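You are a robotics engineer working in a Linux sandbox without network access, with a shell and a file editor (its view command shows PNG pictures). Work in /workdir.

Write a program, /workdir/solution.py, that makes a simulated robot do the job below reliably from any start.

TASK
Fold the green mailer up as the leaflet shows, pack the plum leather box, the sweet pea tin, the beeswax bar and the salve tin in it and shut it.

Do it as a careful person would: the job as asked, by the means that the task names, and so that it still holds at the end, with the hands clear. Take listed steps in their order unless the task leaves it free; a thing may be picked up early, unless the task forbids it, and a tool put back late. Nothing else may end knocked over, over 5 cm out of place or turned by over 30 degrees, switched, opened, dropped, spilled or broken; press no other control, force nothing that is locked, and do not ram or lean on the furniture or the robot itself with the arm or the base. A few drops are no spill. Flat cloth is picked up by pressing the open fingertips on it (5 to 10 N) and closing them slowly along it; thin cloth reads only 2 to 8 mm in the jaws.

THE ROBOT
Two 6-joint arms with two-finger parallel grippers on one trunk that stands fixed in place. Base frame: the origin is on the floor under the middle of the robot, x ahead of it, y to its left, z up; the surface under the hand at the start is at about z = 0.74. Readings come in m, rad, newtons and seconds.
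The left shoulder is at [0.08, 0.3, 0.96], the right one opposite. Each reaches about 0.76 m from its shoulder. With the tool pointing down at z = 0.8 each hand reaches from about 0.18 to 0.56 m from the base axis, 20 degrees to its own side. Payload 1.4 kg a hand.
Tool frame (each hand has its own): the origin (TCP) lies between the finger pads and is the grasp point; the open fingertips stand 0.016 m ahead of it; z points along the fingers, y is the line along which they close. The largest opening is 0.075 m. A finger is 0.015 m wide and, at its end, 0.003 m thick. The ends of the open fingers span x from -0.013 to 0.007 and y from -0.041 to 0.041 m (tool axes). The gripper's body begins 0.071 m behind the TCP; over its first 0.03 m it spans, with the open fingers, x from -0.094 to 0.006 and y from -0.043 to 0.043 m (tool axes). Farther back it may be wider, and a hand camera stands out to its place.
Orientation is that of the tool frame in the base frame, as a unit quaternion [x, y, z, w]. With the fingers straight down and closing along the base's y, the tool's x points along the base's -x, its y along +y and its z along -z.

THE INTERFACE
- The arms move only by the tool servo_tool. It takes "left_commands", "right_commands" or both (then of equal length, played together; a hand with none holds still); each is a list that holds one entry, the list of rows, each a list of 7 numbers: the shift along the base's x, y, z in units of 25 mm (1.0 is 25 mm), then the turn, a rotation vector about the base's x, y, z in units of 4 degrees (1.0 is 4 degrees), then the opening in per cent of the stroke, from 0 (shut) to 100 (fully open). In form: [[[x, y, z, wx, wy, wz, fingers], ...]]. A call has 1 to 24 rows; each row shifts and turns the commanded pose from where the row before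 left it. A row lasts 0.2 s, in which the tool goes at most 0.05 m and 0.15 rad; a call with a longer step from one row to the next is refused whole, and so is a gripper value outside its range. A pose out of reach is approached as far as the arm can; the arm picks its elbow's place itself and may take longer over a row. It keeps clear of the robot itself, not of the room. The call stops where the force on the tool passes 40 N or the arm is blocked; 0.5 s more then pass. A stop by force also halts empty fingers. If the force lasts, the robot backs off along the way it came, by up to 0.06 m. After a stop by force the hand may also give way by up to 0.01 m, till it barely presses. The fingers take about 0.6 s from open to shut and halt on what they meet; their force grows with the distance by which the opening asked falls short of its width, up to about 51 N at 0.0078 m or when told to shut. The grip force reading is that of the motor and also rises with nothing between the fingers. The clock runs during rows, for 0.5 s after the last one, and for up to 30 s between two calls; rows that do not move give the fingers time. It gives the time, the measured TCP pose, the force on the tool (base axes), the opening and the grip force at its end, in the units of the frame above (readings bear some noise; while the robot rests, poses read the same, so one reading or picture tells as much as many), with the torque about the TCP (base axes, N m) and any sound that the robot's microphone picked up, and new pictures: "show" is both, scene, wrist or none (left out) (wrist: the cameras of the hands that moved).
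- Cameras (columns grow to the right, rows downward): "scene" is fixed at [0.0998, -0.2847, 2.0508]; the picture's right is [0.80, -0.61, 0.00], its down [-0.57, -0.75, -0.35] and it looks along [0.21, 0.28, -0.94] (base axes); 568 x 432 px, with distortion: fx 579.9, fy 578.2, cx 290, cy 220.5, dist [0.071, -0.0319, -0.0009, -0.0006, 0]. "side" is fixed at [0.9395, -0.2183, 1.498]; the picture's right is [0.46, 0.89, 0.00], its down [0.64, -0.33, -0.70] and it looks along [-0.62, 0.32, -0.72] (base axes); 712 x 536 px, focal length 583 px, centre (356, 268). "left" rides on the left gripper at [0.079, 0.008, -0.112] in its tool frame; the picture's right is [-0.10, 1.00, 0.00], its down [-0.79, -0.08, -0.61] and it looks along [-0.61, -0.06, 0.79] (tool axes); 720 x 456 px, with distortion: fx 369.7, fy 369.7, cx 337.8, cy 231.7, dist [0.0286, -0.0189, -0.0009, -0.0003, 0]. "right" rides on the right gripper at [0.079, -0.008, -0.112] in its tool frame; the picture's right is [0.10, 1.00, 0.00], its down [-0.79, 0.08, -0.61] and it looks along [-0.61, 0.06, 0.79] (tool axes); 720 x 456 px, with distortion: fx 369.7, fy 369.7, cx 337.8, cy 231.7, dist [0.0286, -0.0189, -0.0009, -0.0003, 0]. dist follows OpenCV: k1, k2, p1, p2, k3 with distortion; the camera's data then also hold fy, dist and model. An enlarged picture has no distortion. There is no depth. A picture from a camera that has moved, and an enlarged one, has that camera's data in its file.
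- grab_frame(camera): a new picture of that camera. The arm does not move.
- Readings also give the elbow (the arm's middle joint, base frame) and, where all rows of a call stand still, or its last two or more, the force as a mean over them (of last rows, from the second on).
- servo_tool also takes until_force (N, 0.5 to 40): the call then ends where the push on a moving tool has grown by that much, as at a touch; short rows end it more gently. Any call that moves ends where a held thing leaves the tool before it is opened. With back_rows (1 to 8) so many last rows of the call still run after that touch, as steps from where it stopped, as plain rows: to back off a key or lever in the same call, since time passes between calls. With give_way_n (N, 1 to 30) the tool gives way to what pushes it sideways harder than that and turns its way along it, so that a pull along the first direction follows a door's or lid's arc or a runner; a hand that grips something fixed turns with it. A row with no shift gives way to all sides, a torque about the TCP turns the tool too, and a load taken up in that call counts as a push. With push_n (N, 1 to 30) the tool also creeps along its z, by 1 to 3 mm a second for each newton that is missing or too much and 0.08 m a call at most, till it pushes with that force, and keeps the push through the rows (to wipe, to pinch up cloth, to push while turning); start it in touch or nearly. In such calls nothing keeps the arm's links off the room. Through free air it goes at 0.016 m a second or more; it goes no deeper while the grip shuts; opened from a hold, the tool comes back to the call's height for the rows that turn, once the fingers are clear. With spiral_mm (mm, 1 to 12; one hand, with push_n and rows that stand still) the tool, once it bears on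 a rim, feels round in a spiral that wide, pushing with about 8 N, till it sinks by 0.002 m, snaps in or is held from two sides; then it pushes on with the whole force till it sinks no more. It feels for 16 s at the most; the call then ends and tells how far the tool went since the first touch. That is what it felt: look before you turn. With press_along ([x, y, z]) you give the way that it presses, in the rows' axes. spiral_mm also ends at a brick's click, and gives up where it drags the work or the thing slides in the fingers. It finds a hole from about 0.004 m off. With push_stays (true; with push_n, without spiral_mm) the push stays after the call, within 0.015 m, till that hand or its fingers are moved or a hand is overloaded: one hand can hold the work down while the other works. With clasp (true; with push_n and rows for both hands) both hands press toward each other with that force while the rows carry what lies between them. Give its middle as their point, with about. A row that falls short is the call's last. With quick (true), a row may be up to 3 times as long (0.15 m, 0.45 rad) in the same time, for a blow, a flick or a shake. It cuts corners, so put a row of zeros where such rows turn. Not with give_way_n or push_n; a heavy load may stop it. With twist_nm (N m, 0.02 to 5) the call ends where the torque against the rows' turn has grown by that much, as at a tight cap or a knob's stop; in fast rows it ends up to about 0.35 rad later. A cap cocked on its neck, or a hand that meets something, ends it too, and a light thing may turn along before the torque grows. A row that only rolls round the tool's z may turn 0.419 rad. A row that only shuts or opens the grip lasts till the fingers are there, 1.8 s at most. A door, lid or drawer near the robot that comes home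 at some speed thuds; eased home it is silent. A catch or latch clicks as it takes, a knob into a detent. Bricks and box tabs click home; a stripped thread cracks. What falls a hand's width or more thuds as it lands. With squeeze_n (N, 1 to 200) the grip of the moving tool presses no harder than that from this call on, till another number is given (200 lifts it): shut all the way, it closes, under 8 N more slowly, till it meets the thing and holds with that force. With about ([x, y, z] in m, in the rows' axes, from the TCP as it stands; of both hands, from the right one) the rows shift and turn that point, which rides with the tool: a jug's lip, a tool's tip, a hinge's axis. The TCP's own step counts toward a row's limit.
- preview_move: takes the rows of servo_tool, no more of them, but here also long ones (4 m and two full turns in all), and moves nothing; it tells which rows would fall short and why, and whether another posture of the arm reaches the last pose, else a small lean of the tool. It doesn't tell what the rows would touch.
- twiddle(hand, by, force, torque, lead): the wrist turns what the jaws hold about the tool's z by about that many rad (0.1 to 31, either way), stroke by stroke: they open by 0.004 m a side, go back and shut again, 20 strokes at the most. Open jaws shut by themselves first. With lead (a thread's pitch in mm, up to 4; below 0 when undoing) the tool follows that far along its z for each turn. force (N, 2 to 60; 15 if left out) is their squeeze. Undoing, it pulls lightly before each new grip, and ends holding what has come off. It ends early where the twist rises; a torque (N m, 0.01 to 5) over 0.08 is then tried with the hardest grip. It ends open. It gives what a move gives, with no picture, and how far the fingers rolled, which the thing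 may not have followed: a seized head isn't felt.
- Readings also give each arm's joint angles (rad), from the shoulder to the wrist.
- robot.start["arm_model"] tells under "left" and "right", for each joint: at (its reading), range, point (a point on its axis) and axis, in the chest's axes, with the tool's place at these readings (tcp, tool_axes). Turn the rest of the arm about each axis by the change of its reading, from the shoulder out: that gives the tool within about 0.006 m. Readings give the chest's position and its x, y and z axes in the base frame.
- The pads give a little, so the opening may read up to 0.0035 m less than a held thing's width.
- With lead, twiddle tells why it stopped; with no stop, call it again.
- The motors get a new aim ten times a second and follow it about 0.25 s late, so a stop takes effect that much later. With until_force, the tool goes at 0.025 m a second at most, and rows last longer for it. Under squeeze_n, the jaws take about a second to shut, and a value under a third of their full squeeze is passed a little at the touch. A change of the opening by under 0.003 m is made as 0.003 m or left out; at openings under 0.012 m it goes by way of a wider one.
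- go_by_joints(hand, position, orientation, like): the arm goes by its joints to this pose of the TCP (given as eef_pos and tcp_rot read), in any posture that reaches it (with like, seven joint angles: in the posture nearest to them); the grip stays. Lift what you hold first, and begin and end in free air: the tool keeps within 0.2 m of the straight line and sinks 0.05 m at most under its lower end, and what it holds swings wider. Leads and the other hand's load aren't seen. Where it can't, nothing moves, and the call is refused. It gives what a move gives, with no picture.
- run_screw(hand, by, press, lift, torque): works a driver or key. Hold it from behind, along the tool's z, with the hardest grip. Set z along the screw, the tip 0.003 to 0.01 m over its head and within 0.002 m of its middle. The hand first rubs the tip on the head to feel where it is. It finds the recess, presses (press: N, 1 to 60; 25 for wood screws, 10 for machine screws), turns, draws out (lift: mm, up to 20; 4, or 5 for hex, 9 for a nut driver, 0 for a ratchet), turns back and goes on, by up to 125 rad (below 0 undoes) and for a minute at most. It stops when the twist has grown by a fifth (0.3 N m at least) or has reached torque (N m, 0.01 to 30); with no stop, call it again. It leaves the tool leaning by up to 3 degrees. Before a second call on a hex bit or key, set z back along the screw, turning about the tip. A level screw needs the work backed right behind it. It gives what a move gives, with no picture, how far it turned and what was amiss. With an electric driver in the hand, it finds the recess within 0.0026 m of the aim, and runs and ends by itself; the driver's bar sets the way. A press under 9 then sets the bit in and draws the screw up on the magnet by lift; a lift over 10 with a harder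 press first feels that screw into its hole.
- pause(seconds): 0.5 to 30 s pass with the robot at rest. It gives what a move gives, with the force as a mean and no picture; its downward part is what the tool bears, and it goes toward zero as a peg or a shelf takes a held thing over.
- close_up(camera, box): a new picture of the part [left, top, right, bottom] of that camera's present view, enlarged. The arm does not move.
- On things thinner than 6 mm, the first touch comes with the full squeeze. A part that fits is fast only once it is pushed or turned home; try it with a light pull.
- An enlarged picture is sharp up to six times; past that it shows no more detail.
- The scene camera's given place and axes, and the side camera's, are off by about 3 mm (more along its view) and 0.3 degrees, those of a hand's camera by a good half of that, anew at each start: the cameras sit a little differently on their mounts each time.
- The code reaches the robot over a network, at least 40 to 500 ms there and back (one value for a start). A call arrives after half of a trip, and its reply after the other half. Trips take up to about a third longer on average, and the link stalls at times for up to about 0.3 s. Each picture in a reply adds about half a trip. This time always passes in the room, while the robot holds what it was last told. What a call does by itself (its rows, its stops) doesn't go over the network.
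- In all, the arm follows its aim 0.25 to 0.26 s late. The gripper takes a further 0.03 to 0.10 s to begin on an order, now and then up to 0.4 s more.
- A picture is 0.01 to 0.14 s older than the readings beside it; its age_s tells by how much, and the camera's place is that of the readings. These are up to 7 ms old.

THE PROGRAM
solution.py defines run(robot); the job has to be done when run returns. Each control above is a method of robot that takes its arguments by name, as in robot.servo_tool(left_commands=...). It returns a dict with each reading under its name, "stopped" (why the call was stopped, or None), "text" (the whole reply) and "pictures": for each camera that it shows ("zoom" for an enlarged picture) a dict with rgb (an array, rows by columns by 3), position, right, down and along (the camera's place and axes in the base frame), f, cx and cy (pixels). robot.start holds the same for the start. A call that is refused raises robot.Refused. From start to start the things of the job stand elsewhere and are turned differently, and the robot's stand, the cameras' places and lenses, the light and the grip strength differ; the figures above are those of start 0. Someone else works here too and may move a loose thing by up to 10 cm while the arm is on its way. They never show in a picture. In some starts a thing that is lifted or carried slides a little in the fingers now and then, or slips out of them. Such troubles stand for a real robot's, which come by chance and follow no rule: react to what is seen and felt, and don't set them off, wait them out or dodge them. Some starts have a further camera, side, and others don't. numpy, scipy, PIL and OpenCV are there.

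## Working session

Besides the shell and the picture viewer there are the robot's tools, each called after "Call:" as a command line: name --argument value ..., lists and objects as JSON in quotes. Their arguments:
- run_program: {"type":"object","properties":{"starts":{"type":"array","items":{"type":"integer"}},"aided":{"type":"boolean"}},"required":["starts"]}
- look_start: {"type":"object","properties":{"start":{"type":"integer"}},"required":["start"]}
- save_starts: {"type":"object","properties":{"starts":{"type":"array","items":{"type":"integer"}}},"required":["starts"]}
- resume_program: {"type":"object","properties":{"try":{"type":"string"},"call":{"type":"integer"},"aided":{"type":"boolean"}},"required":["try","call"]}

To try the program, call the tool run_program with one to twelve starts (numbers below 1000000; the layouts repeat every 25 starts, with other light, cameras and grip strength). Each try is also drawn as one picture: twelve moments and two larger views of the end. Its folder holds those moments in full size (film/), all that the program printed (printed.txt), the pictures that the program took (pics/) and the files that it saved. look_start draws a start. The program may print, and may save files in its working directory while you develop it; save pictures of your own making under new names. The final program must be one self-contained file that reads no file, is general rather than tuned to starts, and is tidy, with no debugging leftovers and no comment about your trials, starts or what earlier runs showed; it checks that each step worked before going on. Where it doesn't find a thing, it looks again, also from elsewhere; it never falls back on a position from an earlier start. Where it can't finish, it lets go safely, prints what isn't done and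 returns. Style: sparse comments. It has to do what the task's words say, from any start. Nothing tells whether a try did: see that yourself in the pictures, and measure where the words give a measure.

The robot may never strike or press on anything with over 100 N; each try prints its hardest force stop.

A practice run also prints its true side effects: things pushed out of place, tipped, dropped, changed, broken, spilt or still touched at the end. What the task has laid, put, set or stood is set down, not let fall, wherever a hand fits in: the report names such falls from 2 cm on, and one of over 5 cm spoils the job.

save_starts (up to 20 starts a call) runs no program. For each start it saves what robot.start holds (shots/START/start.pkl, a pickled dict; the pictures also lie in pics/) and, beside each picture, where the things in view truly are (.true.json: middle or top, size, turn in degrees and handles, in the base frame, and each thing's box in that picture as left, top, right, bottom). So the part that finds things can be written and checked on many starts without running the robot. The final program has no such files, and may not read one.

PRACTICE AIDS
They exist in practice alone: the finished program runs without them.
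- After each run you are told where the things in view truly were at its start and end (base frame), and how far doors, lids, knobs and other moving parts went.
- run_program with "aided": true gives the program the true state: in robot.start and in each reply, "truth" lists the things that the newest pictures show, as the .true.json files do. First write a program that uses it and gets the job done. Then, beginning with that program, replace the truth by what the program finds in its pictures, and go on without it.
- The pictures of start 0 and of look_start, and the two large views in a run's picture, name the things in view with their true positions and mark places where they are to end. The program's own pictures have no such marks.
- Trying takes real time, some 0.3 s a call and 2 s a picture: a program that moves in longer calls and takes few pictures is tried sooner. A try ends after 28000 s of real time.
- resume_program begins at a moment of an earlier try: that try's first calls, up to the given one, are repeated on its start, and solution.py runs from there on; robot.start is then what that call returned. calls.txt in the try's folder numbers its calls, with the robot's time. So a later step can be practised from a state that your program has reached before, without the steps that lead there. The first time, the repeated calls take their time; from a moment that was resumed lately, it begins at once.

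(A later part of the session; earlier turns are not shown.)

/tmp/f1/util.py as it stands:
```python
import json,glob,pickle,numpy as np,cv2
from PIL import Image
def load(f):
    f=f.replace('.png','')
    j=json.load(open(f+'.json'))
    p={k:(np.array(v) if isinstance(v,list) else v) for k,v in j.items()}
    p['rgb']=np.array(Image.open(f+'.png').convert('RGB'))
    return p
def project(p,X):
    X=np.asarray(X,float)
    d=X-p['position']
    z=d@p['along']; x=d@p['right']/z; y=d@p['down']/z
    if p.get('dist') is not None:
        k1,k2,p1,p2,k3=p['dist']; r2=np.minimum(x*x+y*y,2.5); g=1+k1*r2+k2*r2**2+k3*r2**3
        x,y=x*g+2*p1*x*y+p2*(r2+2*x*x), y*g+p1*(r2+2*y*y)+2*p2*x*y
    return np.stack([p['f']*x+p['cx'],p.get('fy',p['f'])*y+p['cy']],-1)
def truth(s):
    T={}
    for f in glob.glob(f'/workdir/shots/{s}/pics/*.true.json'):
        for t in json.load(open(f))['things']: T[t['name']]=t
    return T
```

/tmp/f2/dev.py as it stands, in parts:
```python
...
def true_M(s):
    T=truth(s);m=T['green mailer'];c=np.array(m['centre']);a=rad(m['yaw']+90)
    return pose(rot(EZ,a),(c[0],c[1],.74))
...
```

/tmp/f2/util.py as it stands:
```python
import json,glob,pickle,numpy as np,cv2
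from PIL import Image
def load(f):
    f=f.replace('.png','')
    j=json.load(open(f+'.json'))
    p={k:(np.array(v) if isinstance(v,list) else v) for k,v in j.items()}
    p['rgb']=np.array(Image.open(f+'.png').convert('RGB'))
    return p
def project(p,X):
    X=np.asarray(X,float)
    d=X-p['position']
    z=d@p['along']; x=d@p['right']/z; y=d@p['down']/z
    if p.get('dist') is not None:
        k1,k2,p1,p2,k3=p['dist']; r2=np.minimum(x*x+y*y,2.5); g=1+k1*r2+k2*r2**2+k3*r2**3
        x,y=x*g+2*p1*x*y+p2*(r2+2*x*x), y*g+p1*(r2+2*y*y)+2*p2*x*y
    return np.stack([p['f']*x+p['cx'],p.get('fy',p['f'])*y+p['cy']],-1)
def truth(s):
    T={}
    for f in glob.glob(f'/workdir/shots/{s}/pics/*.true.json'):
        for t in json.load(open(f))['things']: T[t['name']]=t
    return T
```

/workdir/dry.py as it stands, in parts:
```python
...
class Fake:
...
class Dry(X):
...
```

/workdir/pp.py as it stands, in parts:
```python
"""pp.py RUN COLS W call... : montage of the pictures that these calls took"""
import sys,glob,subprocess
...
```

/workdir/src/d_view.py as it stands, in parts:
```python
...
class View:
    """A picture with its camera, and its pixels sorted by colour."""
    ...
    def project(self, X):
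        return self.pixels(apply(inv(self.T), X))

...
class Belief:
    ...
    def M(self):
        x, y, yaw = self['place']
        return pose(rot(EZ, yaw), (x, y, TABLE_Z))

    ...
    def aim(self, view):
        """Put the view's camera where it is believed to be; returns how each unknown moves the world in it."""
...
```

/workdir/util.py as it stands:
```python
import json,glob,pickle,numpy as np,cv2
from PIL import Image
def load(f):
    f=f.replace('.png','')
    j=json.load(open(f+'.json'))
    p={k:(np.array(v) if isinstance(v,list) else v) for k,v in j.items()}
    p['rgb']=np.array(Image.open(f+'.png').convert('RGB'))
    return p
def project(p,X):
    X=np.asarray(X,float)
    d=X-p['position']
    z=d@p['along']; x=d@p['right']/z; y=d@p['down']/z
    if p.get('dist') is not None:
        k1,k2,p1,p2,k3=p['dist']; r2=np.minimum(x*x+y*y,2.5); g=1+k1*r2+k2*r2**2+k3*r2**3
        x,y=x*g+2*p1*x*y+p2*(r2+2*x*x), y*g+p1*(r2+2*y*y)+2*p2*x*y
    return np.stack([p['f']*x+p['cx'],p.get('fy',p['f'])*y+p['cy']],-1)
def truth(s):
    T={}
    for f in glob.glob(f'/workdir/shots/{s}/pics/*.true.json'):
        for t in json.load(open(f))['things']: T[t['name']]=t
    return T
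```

View /workdir/pics/a.png

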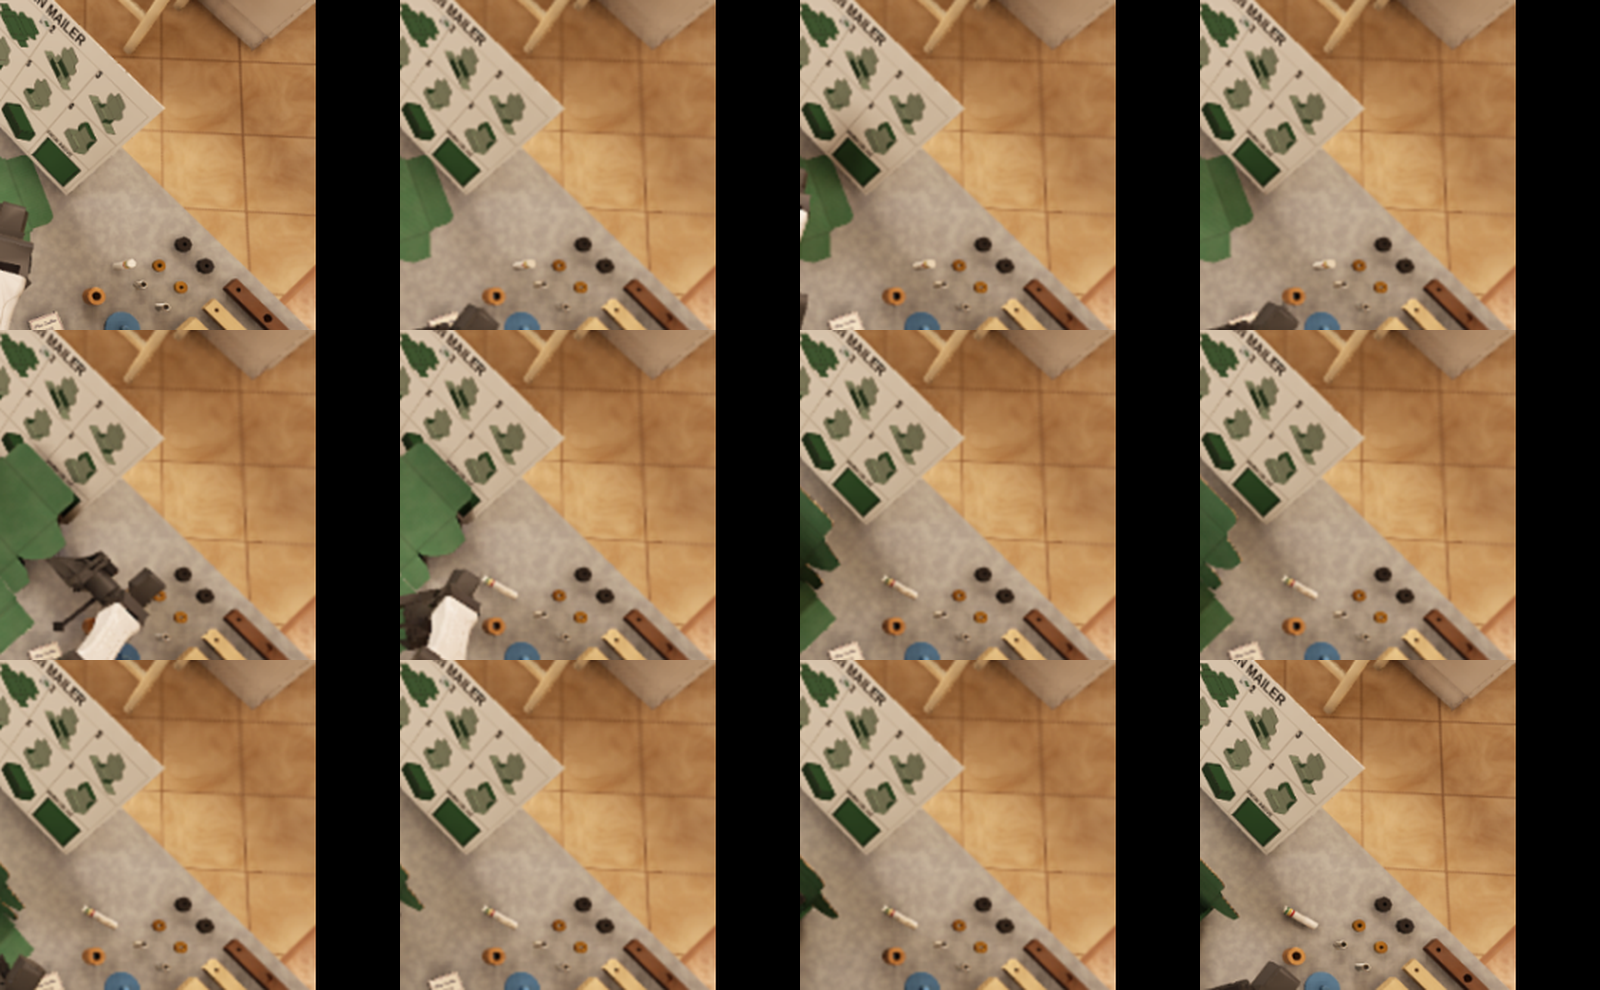

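```bash
cd /workdir; cat > t1b.py <<'E'
from dry import *
W=Image.new('RGB',(5*330,5*330))
for st in range(25):
    w=Dry(Fake(st)); M=true_M(st); p=w.robot.start['pictures']['scene']; v=View('scene',p,None); w.belief.aim(v)
    xs=np.linspace(.66,0,330); ys=np.linspace(-.1,-.76,330)
    P=np.stack(np.broadcast_arrays(M[0,3]+xs[:,None]-.06,M[1,3]+ys[None],.74),-1).reshape(-1,3)
    uv=v.project(P).reshape(330,330,2).astype(np.float32)
    img=cv2.remap(np.ascontiguousarray(p['rgb']),uv[...,0],uv[...,1],cv2.INTER_CUBIC)
    for x in (.1,.2,.3,.4): cv2.line(img,(0,int((.6-x)*500)),(330,int((.6-x)*500)),(0,0,255),1)
    for y in (.3,.4,.5): cv2.line(img,(int((y-.1)*500),0),(int((y-.1)*500),330),(0,0,255),1)
    cv2.putText(img,str(st),(3,14),0,.5,(255,255,0),1)
    W.paste(Image.fromarray(img),(st%5*330,st//5*330))
W.save('pics/a.png')
E
python3 t1b.py
```

```text
(no output)
```

View /workdir/pics/a.png

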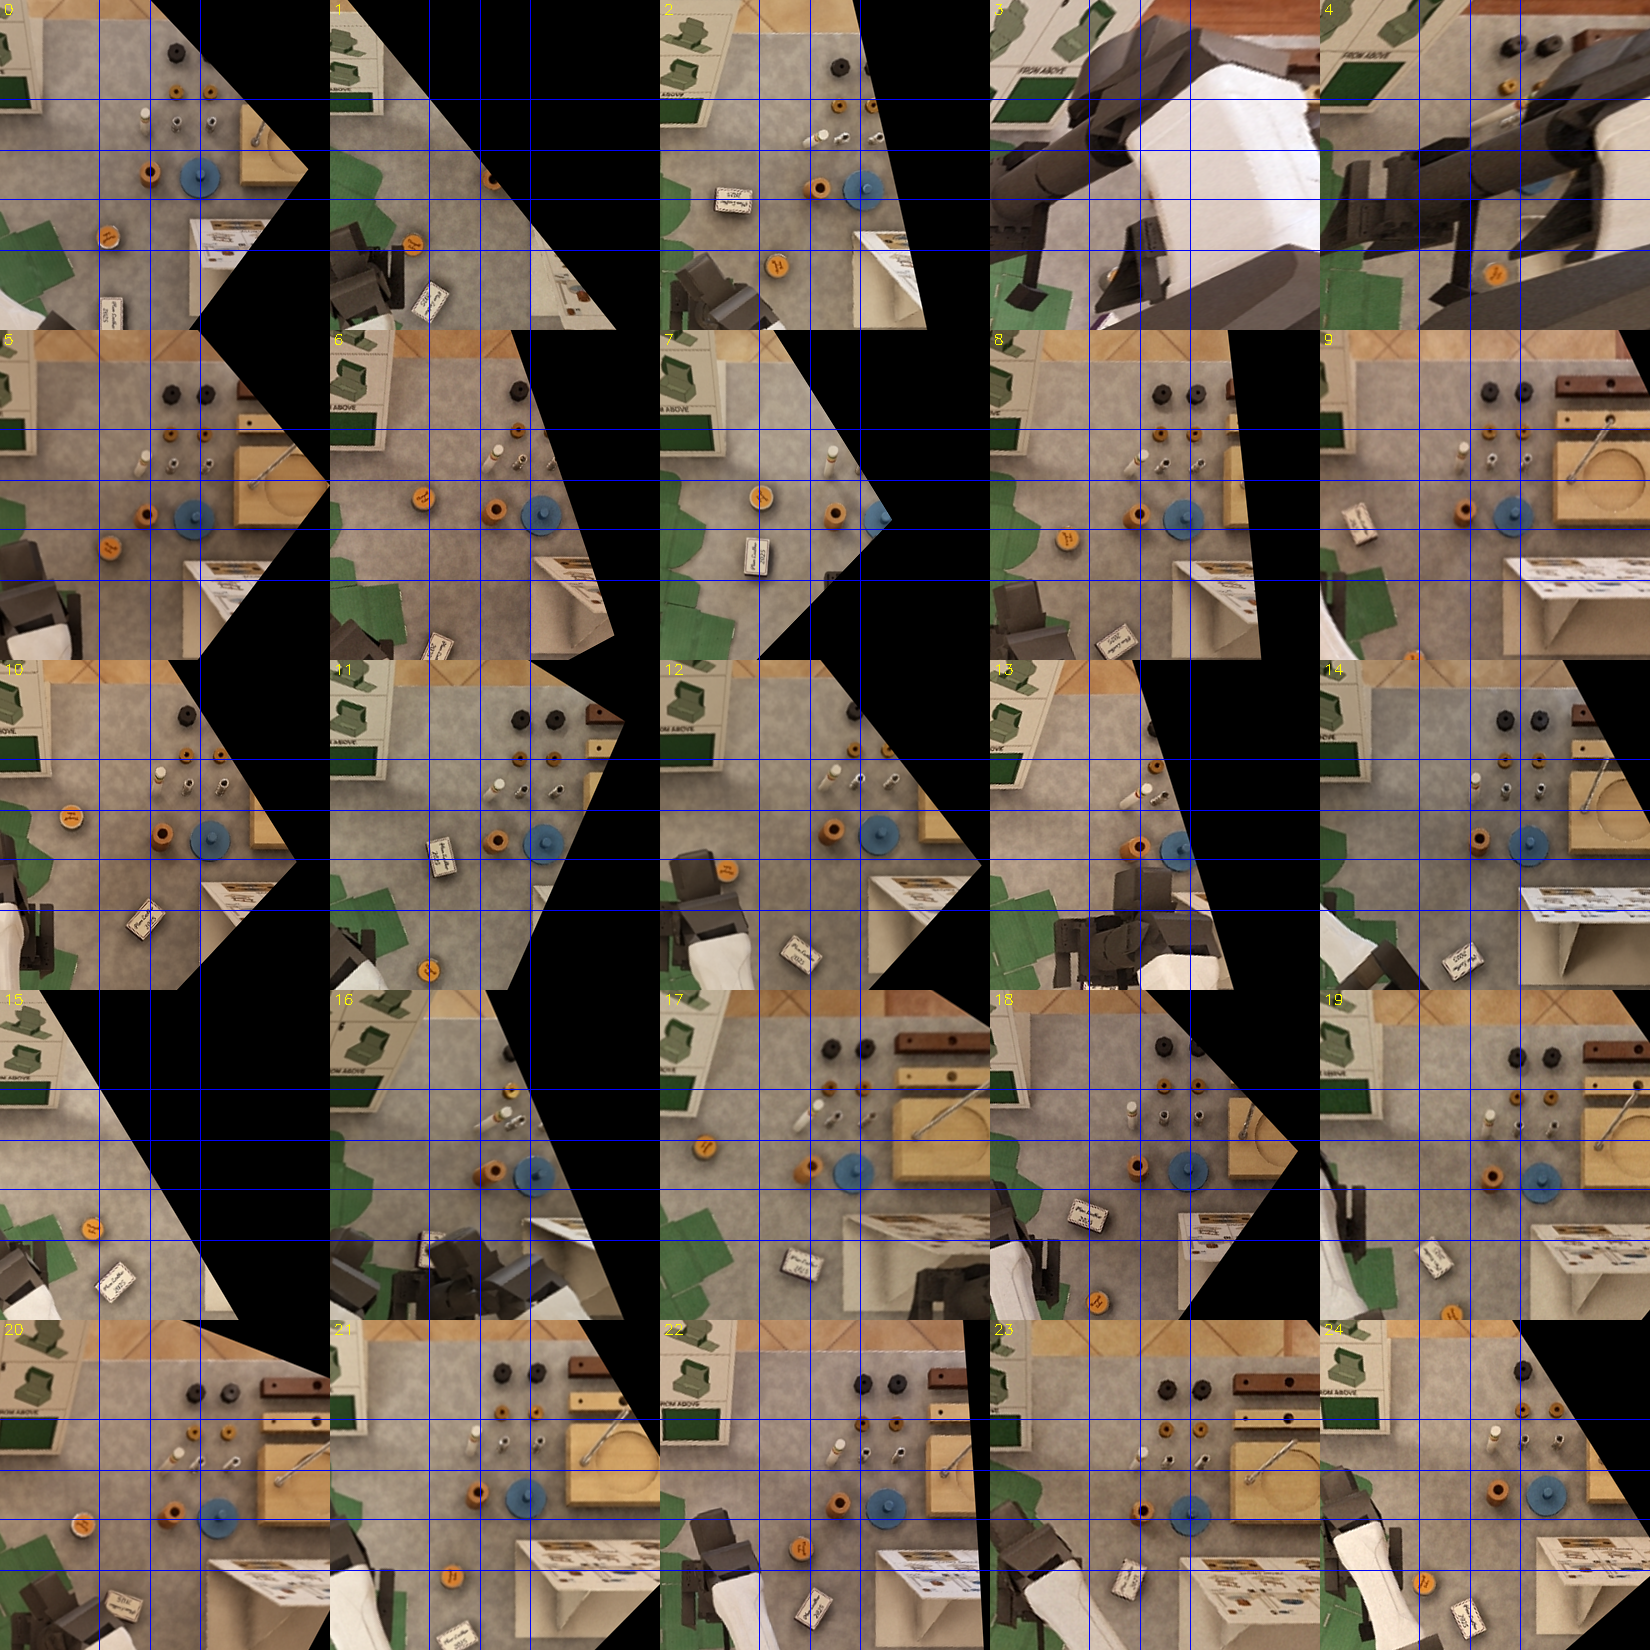

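```bash
cd /workdir; cat src/d_view.py
```

```text
TABLE_COLOUR = np.array([160, 140, 120.0])
TABLE_SPOTS = np.array(list(product(np.arange(0.3, 0.67, 0.01), np.arange(-0.33, 0.28, 0.01), [TABLE_Z])))
# A tone is lightness, redness and yellowness, against the table's colour.
TONE_AXES = np.float32([[1 / 3, 1, 0.5], [1 / 3, -1, 0.5], [1 / 3, 0, -1]])
CHEST = pose(p=(0, 0, 0.96))
CORNERS = np.array([[a, b, c] for a in (-1, 1) for b in (-1, 1) for c in (-1, 1)])


class View:
    """A picture with its camera, and its pixels sorted by colour."""

    def __init__(self, camera, picture, arm=None):
        axes = np.c_[picture['right'], picture['down'], picture['along']]
        self.camera, self.T = camera, pose(Rot.from_matrix(axes).as_matrix(), picture['position'])
        self.mount, self.q = (inv(joint_frames(camera, arm.q)[0]) @ self.T, arm.links) if arm else (self.T, None)
        self.f = np.array([picture['f'], picture.get('fy') or picture['f']])
        self.c = np.array([picture['cx'], picture['cy']]) - 0.5
        self.dist = np.zeros(5) if picture.get('dist') is None else np.array(picture['dist'], float)
        self.rgb = cv2.GaussianBlur(np.asarray(picture['rgb'], np.float32), (0, 0), 0.7)
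        self.shape = self.rgb.shape[:2]
        self.hidden = np.zeros(self.shape, np.uint8)

    def pixels(self, X):
        """Pixels of points given in the camera's frame."""
        z = np.maximum(X[..., 2], 0.004)
        x, y = X[..., 0] / z, X[..., 1] / z
        k1, k2, p1, p2, k3 = self.dist
        r2 = np.minimum(x * x + y * y, 1.8)
        g = 1 + r2 * (k1 + r2 * (k2 + r2 * k3))
        xy = np.stack([x * g + p1 * 2 * x * y + p2 * (r2 + 2 * x * x), y * g + p1 * (r2 + 2 * y * y) + p2 * 2 * x * y], -1)
        return xy * self.f + self.c

    def project(self, X):
        return self.pixels(apply(inv(self.T), X))

    def depth(self, X):
        return (X - self.T[:3, 3]) @ self.T[:3, 2]

    def sample(self, image, uv, outside=0):
        flat = np.ascontiguousarray(uv, np.float32).reshape(-1, 2)
        padded = np.resize(flat, (max(1, -(-len(flat) // 1000)), 1000, 2))
        got = cv2.remap(image, padded, None, cv2.INTER_LINEAR, borderMode=cv2.BORDER_CONSTANT, borderValue=outside)
        return got.reshape((-1,) + image.shape[2:])[:len(flat)].reshape(uv.shape[:-1] + image.shape[2:])

    def shows(self, uv, items=False):
        return self.sample(self.arms if items else self.hidden, uv, 1) == 0

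    def hide(self, balls, boxes):
        self.hidden[:] = 0
        if self.camera in HANDS:
            self.hidden[int(0.775 * self.shape[0]):] = 1
        for X, radii in balls:
            for uv, z, r in zip(self.project(X), self.depth(X), radii):
                if z > r + 0.03 and np.abs(uv).max() < 3000:
                    cv2.circle(self.hidden, tuple(np.round(uv).astype(int)), int(self.f[0] * (1.15 * r + 0.003) / z), 1, -1)
        for k, (T, half) in enumerate(STAND[:1] + boxes):
            X = apply(T, CORNERS * half)
            if self.depth(X).min() > 0.03:
                cv2.fillConvexPoly(self.hidden, cv2.convexHull(np.clip(self.project(X), -9e3, 9e3).astype(np.int32)), 1)
            if k == 0:
                self.arms = self.hidden.copy()

    def balance(self, table):
        """Take the colour cast out by the table's colour, or by the one given where too little of it is seen."""
        uv = self.project(TABLE_SPOTS)
        seen = self.sample(self.rgb, uv[self.shows(uv) & (self.depth(TABLE_SPOTS) > 0.05)])
        seen = seen[(seen[:, 0] + seen[:, 2] > 1.65 * seen[:, 1]) & (seen[:, 1] > 50)]
        self.table = np.median(seen, 0) if len(seen) > 120 else table
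        colour = self.rgb / np.float32(self.table)
        self.tone = np.log(colour + 0.12) @ TONE_AXES
        r, g, b = cv2.split(colour * np.float32(TABLE_COLOUR * self.table[1] / TABLE_COLOUR[1]))
        self.tint = g - np.maximum(r, b)
        self.green = self.tint / (np.max([r, g, b], 0) + 12)
        self.greenness = cv2.resize(np.clip(self.green / 0.04 - 1, -1, 1) * (self.hidden == 0), None, fx=0.5, fy=0.5, interpolation=cv2.INTER_AREA)

    def cover(self, poses):
        """The green less the other colours within the panels' outlines, in square metres at one metre."""
        inside = np.zeros(self.greenness.shape, np.uint8)
        for name, T in poses.items():
            X = apply(inv(self.T) @ T, PANELS[name].corners)
            X = X[X[:, 2] > 0.03]
            if len(X) > 2:
                corners = np.clip(self.pixels(X) - 0.5, -4e3, 4e3) * 8
                cv2.fillConvexPoly(inside, cv2.convexHull(corners.astype(np.int32)), 1, shift=4)
        return self.greenness[inside > 0].sum() * 4 / self.f.prod()

    def edges(self, poses, names):
        """For each panel: the points where its face should be seen to end, and the way out in the picture."""
        eye, found = self.T[:3, 3], []
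        for name in names:
            panel, T = PANELS[name], poses[name]
            spots = panel.spots + CARD * EZ * (apply(inv(T), eye)[2] > 0)
            X, out = apply(T, spots), panel.normals @ T[:3, :3].T
            sight = eye - X
            sight /= np.linalg.norm(sight, axis=1)[:, None]
            uv, scale = self.project(X), self.f[0] / np.maximum(self.depth(X), 0.01)
            along = np.cross(T[:3, 2], out)
            t = self.project(X + 0.001 * along) - uv
            n = np.c_[t[:, 1], -t[:, 0]] / (np.linalg.norm(t, axis=1)[:, None] + 1e-9)
            n *= np.where(((self.project(X + 0.001 * out) - uv) * n).sum(1) < 0, -1, 1)[:, None]
            ok = (self.depth(X) > 0.04) & self.shows(uv) & (np.abs(sight @ T[:3, 2]) * scale > 70)
            across = np.cross(along, sight)
            across *= (np.sign((across * out).sum(1)) / (np.linalg.norm(across, axis=1) + 1e-9))[:, None]
            rim = np.abs((across @ T[:3, 2])) * CARD * scale * ((sight * out).sum(1) > 0) * panel.cut
            found.append((name, spots[ok], X[ok], uv[ok], n[ok], across[ok] / scale[ok, None], rim[ok]))
        edges = []
        for name, spots, X, uv, n, pixel, rim in found:
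            if len(X):
                front = first_hit(eye, np.r_[X - 2 * pixel, X + 2.5 * pixel], poses, name).reshape(2, -1)
                ok = (front.min(0) > 0.998) & ((rim > 1.3) | (front[1] == np.inf))
                edges.append((name, spots[ok], uv[ok], n[ok]))
        return edges

    def green_ends(self, uv, n, reach):
        """How far along n the nearest end of the green lies; nan where there is none within reach."""
        most = int(reach.max())
        offsets = np.arange(-most - 3, most + 4)
        line = uv[:, None] + offsets[:, None] * n[:, None]
        green, tint, clear = self.sample(self.green, line), self.sample(self.tint, line), self.shows(line)
        drop = tint[:, 2:-4] - tint[:, 4:-2]
        before, after = np.maximum(green[:, :-6], green[:, 1:-5]), np.minimum(green[:, 4:-2], green[:, 5:-1])
        good = (before > 0.06) & (after < 0.45 * before) & clear[:, :-6] & clear[:, 6:] & (drop > 3)
        good[:, 1:-1] &= (drop[:, 1:-1] >= drop[:, :-2]) & (drop[:, 1:-1] > drop[:, 2:])
        good[:, [0, -1]] = False
        good &= np.abs(offsets[3:-3]) <= reach[:, None]
        k = np.clip(np.where(good, np.abs(offsets[3:-3]), 1e3).argmin(1), 1, 2 * most - 1)
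        a, b, c = (drop[np.arange(len(k)), k + d] for d in (-1, 0, 1))
        return np.where(good.any(1), offsets[k + 3] + 0.5 * (a - c) / np.minimum(a - 2 * b + c, -1e-6), np.nan)


def twists(axes, points):
    return np.c_[axes, np.cross(points, axes)]


def slides(axes):
    return np.c_[np.zeros((len(axes), 3)), axes]


def nudge(T, d):
    return T @ pose(rot(d[3:], 1), d[:3])


class Belief:
    """What is known of the joints' offsets, the cameras' places, the mailer's place and its fold angles."""

    def __init__(self):
        def mount(shift, turn):
            return [shift / 1000] * 3 + [rad(turn)] * 3

        parts = {'place': [0.015, 0.015, rad(3)], 'scene': mount(5, 0.3), 'side': mount(5, 0.3), 'trunk': mm(5, 3, 3, 3, 5, 25)}
        for hand in HANDS:
            parts.update({hand + ' joints': mm(20, 8, 10, 32, 30, 50), hand: mount(1.7, 0.2), hand + ' play': mount(0.6, 0.14)})
        parts.update({name: [rad(0.1)] for name in FOLDS})
        ends = np.cumsum([len(part) for part in parts.values()])
        self.at = {name: slice(end - len(part), end) for (name, part), end in zip(parts.items(), ends)}
        self.first = np.concatenate(list(parts.values()))
        self.x, self.P, self.locked = np.zeros(ends[-1]), np.diag(self.first ** 2), set()
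        self['trunk'][:] = mm(0, 1, -3, 0, -24, 0)
        for hand in HANDS:
            self[hand + ' joints'][:] = mm(0, 10, -6, 0, 0, 0)

    def __getitem__(self, name):
        return self.x[self.at[name]]

    def set(self, name, value, sigma):
        at = self.at[name]
        self.x[at], self.P[at], self.P[:, at] = value, 0, 0
        self.P[at, at] = np.diag(np.broadcast_to(np.square(sigma), at.stop - at.start))

    def loosen(self, name, sigma):
        at = self.at[name]
        self.P[at, at] += np.diag(np.broadcast_to(np.square(sigma), at.stop - at.start))

    def put(self, M, sigma):
        self.set('place', (*M[:2, 3], heading(M)), (sigma, sigma, 6 * sigma))

    def lock(self, names):
        for name in names:
            self.set(name, rad(90), rad(0.5))
            self.locked.add(name)

    def doubt(self, name):
        return np.sqrt(np.diag(self.P)[self.at[name]])

    @property
    def M(self):
        x, y, yaw = self['place']
        return pose(rot(EZ, yaw), (x, y, TABLE_Z))

    @property
    def angles(self):
        return {name: float(deg(self[name][0])) for name in FOLDS}

    def poses(self, changes=None):
        state = {'floor': self.M, **self.angles, **(changes or {})}
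        return panel_poses(state['floor'], state)

    @property
    def trunk(self):
        return nudge(CHEST, self['trunk']) @ inv(CHEST)

    def tool(self, hand, q):
        return self.trunk @ joint_frames(hand, q + self[hand + ' joints'])[0]

    def joints(self, hand, T):
        return solve_joints(hand, inv(self.trunk) @ T) - self[hand + ' joints']

    def aim(self, view):
        """Put the view's camera where it is believed to be; returns how each unknown moves the world in it."""
        camera, moves = view.camera, np.zeros((len(self.x), 6))
        if camera in HANDS:
            T, points, axes = joint_frames(camera, view.q + self[camera + ' joints'])
            view.T = nudge(self.trunk @ T @ view.mount, self[camera] + self[camera + ' play'])
            moves[self.at[camera + ' joints']] = -twists(axes @ self.trunk[:3, :3].T, apply(self.trunk, points))
            moves[self.at['trunk']] = -np.r_[slides(np.eye(3)), twists(np.eye(3), CHEST[:3, 3])]
        else:
            view.T = nudge(view.mount, self[camera])
        axes = view.T[:3, :3].T
        for name in (camera, camera + ' play'):
            if name in self.at:
                moves[self.at[name]] = -np.r_[slides(axes), twists(axes, view.T[:3, 3])]
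        moves[self.at['place']] = np.r_[slides([EX, EY]), twists([EZ], self.M[:3, 3])]
        return moves

    def rows(self, view, moves, poses, name, spots, n):
        X = apply(poses[name], spots)
        uv = view.project(X)
        slope = np.stack([((view.project(X + 1e-4 * e) - uv) * n).sum(1) / 1e-4 for e in np.eye(3)], 1)
        moves = moves.copy()
        for fold in PANELS[name].chain:
            T = poses[fold]
            moves[self.at[fold]] = twists([T[:3, :3] @ PANELS[fold].axis], apply(T, PANELS[fold].point))
        return np.c_[np.cross(X, slope), slope] @ moves.T, np.hypot(0.6, 0.0004 * np.linalg.norm(slope, axis=1))

    def fit(self, views, schedule=(1, 0.7, 0.5, 0.3, 0.17, 0.08, 0, 0)):
        """Fit all unknowns to the card's edges; returns for each panel how many were expected and found."""
        for hand in HANDS:
            self.set(hand + ' play', 0, self.first[self.at[hand + ' play']])
        prior, root = self.x.copy(), np.linalg.cholesky(self.P + 1e-14 * np.eye(len(self.x)))
        H, u = np.eye(len(prior)), np.zeros(len(prior))
        for share in schedule:
            poses, parts, tally = self.poses(), [], {name: np.zeros(2) for name in PANELS}
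            for view in views:
                moves = self.aim(view)
                for name, spots, uv, n in view.edges(poses, PANELS):
                    if len(spots):
                        J, noise = self.rows(view, moves, poses, name, spots, n)
                        J = J @ root
                        reach = np.clip(2.5 * share * np.linalg.norm(J, axis=1), 2 + 2 * noise, 55)
                        off = view.green_ends(uv, n, reach)
                        ok = np.isfinite(off)
                        tally[name] += len(ok), (np.abs(off[ok]) < 2.5 * noise[ok]).sum()
                        parts.append((J[ok], off[ok], np.maximum(noise, reach / 5)[ok]))
            if not parts:
                break
            J, off, scale = (np.concatenate(part) for part in zip(*parts))
            step = np.zeros(len(u))
            for _ in range(6):
                w = 0.25 / (scale ** 2 + (off - J @ step) ** 2)
                H = J.T @ (w[:, None] * J) + np.eye(len(u))
                step = np.linalg.solve(H, J.T @ (w * off) - u)
            u += step
            self.x = prior + root @ u
        self.P = root @ np.linalg.solve(H, root.T)
        for view in views:
            self.aim(view)
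        return tally

    def probes(self, view):
        """Points that should look green (+1) and points round them that should not (-1), in the mailer's frame."""
        poses = self.poses()
        inner = [apply(poses[name], (panel.spots - 0.008 * panel.normals)[::4]) for name, panel in PANELS.items() if 'top' not in name]
        outer = [apply(poses[name], (panel.spots + 0.012 * panel.normals)[::3]) for name, panel in PANELS.items()]
        inner, outer = np.concatenate(inner), np.concatenate(outer)
        outer = outer[first_hit(view.T[:3, 3], outer, poses) == np.inf]
        weights = np.r_[np.full(len(inner), 1 / len(inner)), np.full(len(outer), -1 / max(len(outer), 1))]
        return apply(inv(self.M), np.r_[inner, outer]), weights

    def search(self, views, span, turn):
        """Move the mailer to where its shape covers the green best; returns how well, from -1 to 1."""
        for step in (0.016, 0.004):
            shifts = np.arange(-span, span + 1e-6, step)
            shifts = np.stack(np.meshgrid(shifts, shifts, [0]), -1).reshape(-1, 1, 3)
            turns = steps(-turn, turn, 5 * step)
            score, seen = np.zeros((2, len(turns), len(shifts)))
            for view in views:
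                X, weights = self.probes(view)
                for k, angle in enumerate(turns):
                    uv = view.project(apply(self.M @ pose(rot(EZ, angle)), X) + shifts)
                    score[k] += view.sample(view.greenness, uv / 2) @ weights
                    seen[k] += view.shows(uv) @ np.abs(weights)
            k, best = np.unravel_index((score / np.sqrt(seen + 0.3)).argmax(), score.shape)
            self.x[self.at['place']] += (*shifts[best, 0, :2], turns[k])
            span, turn = step, 5 * step
        self.set('place', self['place'].copy(), (0.005, 0.005, 0.025))
        return score[k, best] / (seen[k, best] + 0.1)

    def support(self, views, changes):
        """How well the pictures bear these fold angles out, by outline and by edges."""
        names = [name for name, panel in PANELS.items() if set(changes) & set(panel.chain)]
        poses, score = self.poses(changes), 0
        for view in views:
            score += view.cover(poses) * max(view.depth(self.M[:3, 3]), 0.15) ** 2 / 3e-5
            edges = view.edges(poses, names)
            if sum(len(edge[1]) for edge in edges):
                X = np.concatenate([apply(poses[name], spots) for name, spots, _, _ in edges])
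                uv, n = (np.concatenate([edge[k] for edge in edges]) for k in (2, 3))
                reach = 2 + 0.0025 * view.f[0] / view.depth(X)
                off = np.nan_to_num(view.green_ends(uv, n, reach), nan=99)
                score += (np.maximum(1 - (off / reach) ** 2, 0) - 0.3).sum()
        return score

    def scan(self, views, fold):
        """Set a fold to the angle that the pictures bear out best."""
        now, doubt = deg(self[fold][0]), max(deg(self.doubt(fold)[0]), 2)

        def best(angles):
            return max(angles, key=lambda angle: self.support(views, {fold: angle}) - 2.5 * np.log1p(((angle - now) / doubt) ** 2 / 2))

        rough = best([now, *steps(max(now - 70, -30), min(now + 50, 130), 4)])
        self.set(fold, rad(best(rough + np.arange(-3, 4))), rad(min(doubt, 3)))

    def refit(self, views, folds=()):
        """Fit, with a search for these folds' angles and for whatever is not seen where it should be."""
        for name in set(FOLDS) - self.locked:
            self.loosen(name, rad(np.clip(abs(self.angles[name]) / 8, 0.3, 2)))
        self.loosen('place', (0.001, 0.001, 0.005))
        for fold in folds:
            self.scan(views, fold)
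        for span in (0.016, 0.128, None):
            x, P = self.x.copy(), self.P.copy()
            tally = self.fit(views)
            lost = [name for name in FOLDS if name not in self.locked and poor(sum(tally[other] for other in FOLDS if name in PANELS[other].chain))]
            astray = poor(sum(count for name, count in tally.items() if abs(sum(self.angles[fold] for fold in PANELS[name].chain)) < 4))
            if not span or len(views) < 2 or not astray and (span > 0.1 or not lost):
                return tally
            self.x, self.P = x, P
            for view in views:
                self.aim(view)
            if astray:
                self.search(views, span, 4 * span)
            for fold in lost:
                self.scan(views, fold)


def poor(count):
    return count[1] < 0.55 * count[0] - 2
```

```bash
cd /workdir; wc -l src/*.py
```

```text
   147 src/a_core.py
    90 src/b_model.py
   249 src/c_space.py
   349 src/d_view.py
    97 src/e_items.py
   193 src/e_motion.py
    82 src/f_sight.py
   580 src/g_work.py
   160 src/h_lid.py
   165 src/i_pack.py
   376 src/k_job.py
   121 src/x_base.py
  2609 total
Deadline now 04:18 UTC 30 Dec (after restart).
Run 038: second side: walls stay 87 under first lock, top reaches 98. Pinch at z=38/30 N too weak to slide tabs -> pinch LOW (lean 40, tip z 20), no re-orientation (drags box 10 mm).
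Lid plan: pack; hold by pressing side-wall top (bridge pose, tips y>=101); tuck pre-crease by pinch to ~112 (NOT more: its spring holds the lid); wings push to 160 at s=40,d=38; jaws straddle lid/tuck corner (tau 110 at lid 62), then press.
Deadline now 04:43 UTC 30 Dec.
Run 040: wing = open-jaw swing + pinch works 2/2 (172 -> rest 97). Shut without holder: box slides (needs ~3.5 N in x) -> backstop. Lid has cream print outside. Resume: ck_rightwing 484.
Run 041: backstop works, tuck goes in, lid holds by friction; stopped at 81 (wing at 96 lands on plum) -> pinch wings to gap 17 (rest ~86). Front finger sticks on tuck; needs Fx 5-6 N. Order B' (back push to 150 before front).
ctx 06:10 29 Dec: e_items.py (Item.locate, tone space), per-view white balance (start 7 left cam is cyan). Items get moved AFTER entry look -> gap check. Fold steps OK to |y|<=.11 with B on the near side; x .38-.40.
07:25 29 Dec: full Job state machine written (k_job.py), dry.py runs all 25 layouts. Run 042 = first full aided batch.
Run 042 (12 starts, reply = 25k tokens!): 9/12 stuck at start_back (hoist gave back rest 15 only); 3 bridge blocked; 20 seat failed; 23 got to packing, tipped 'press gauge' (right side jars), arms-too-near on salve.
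```

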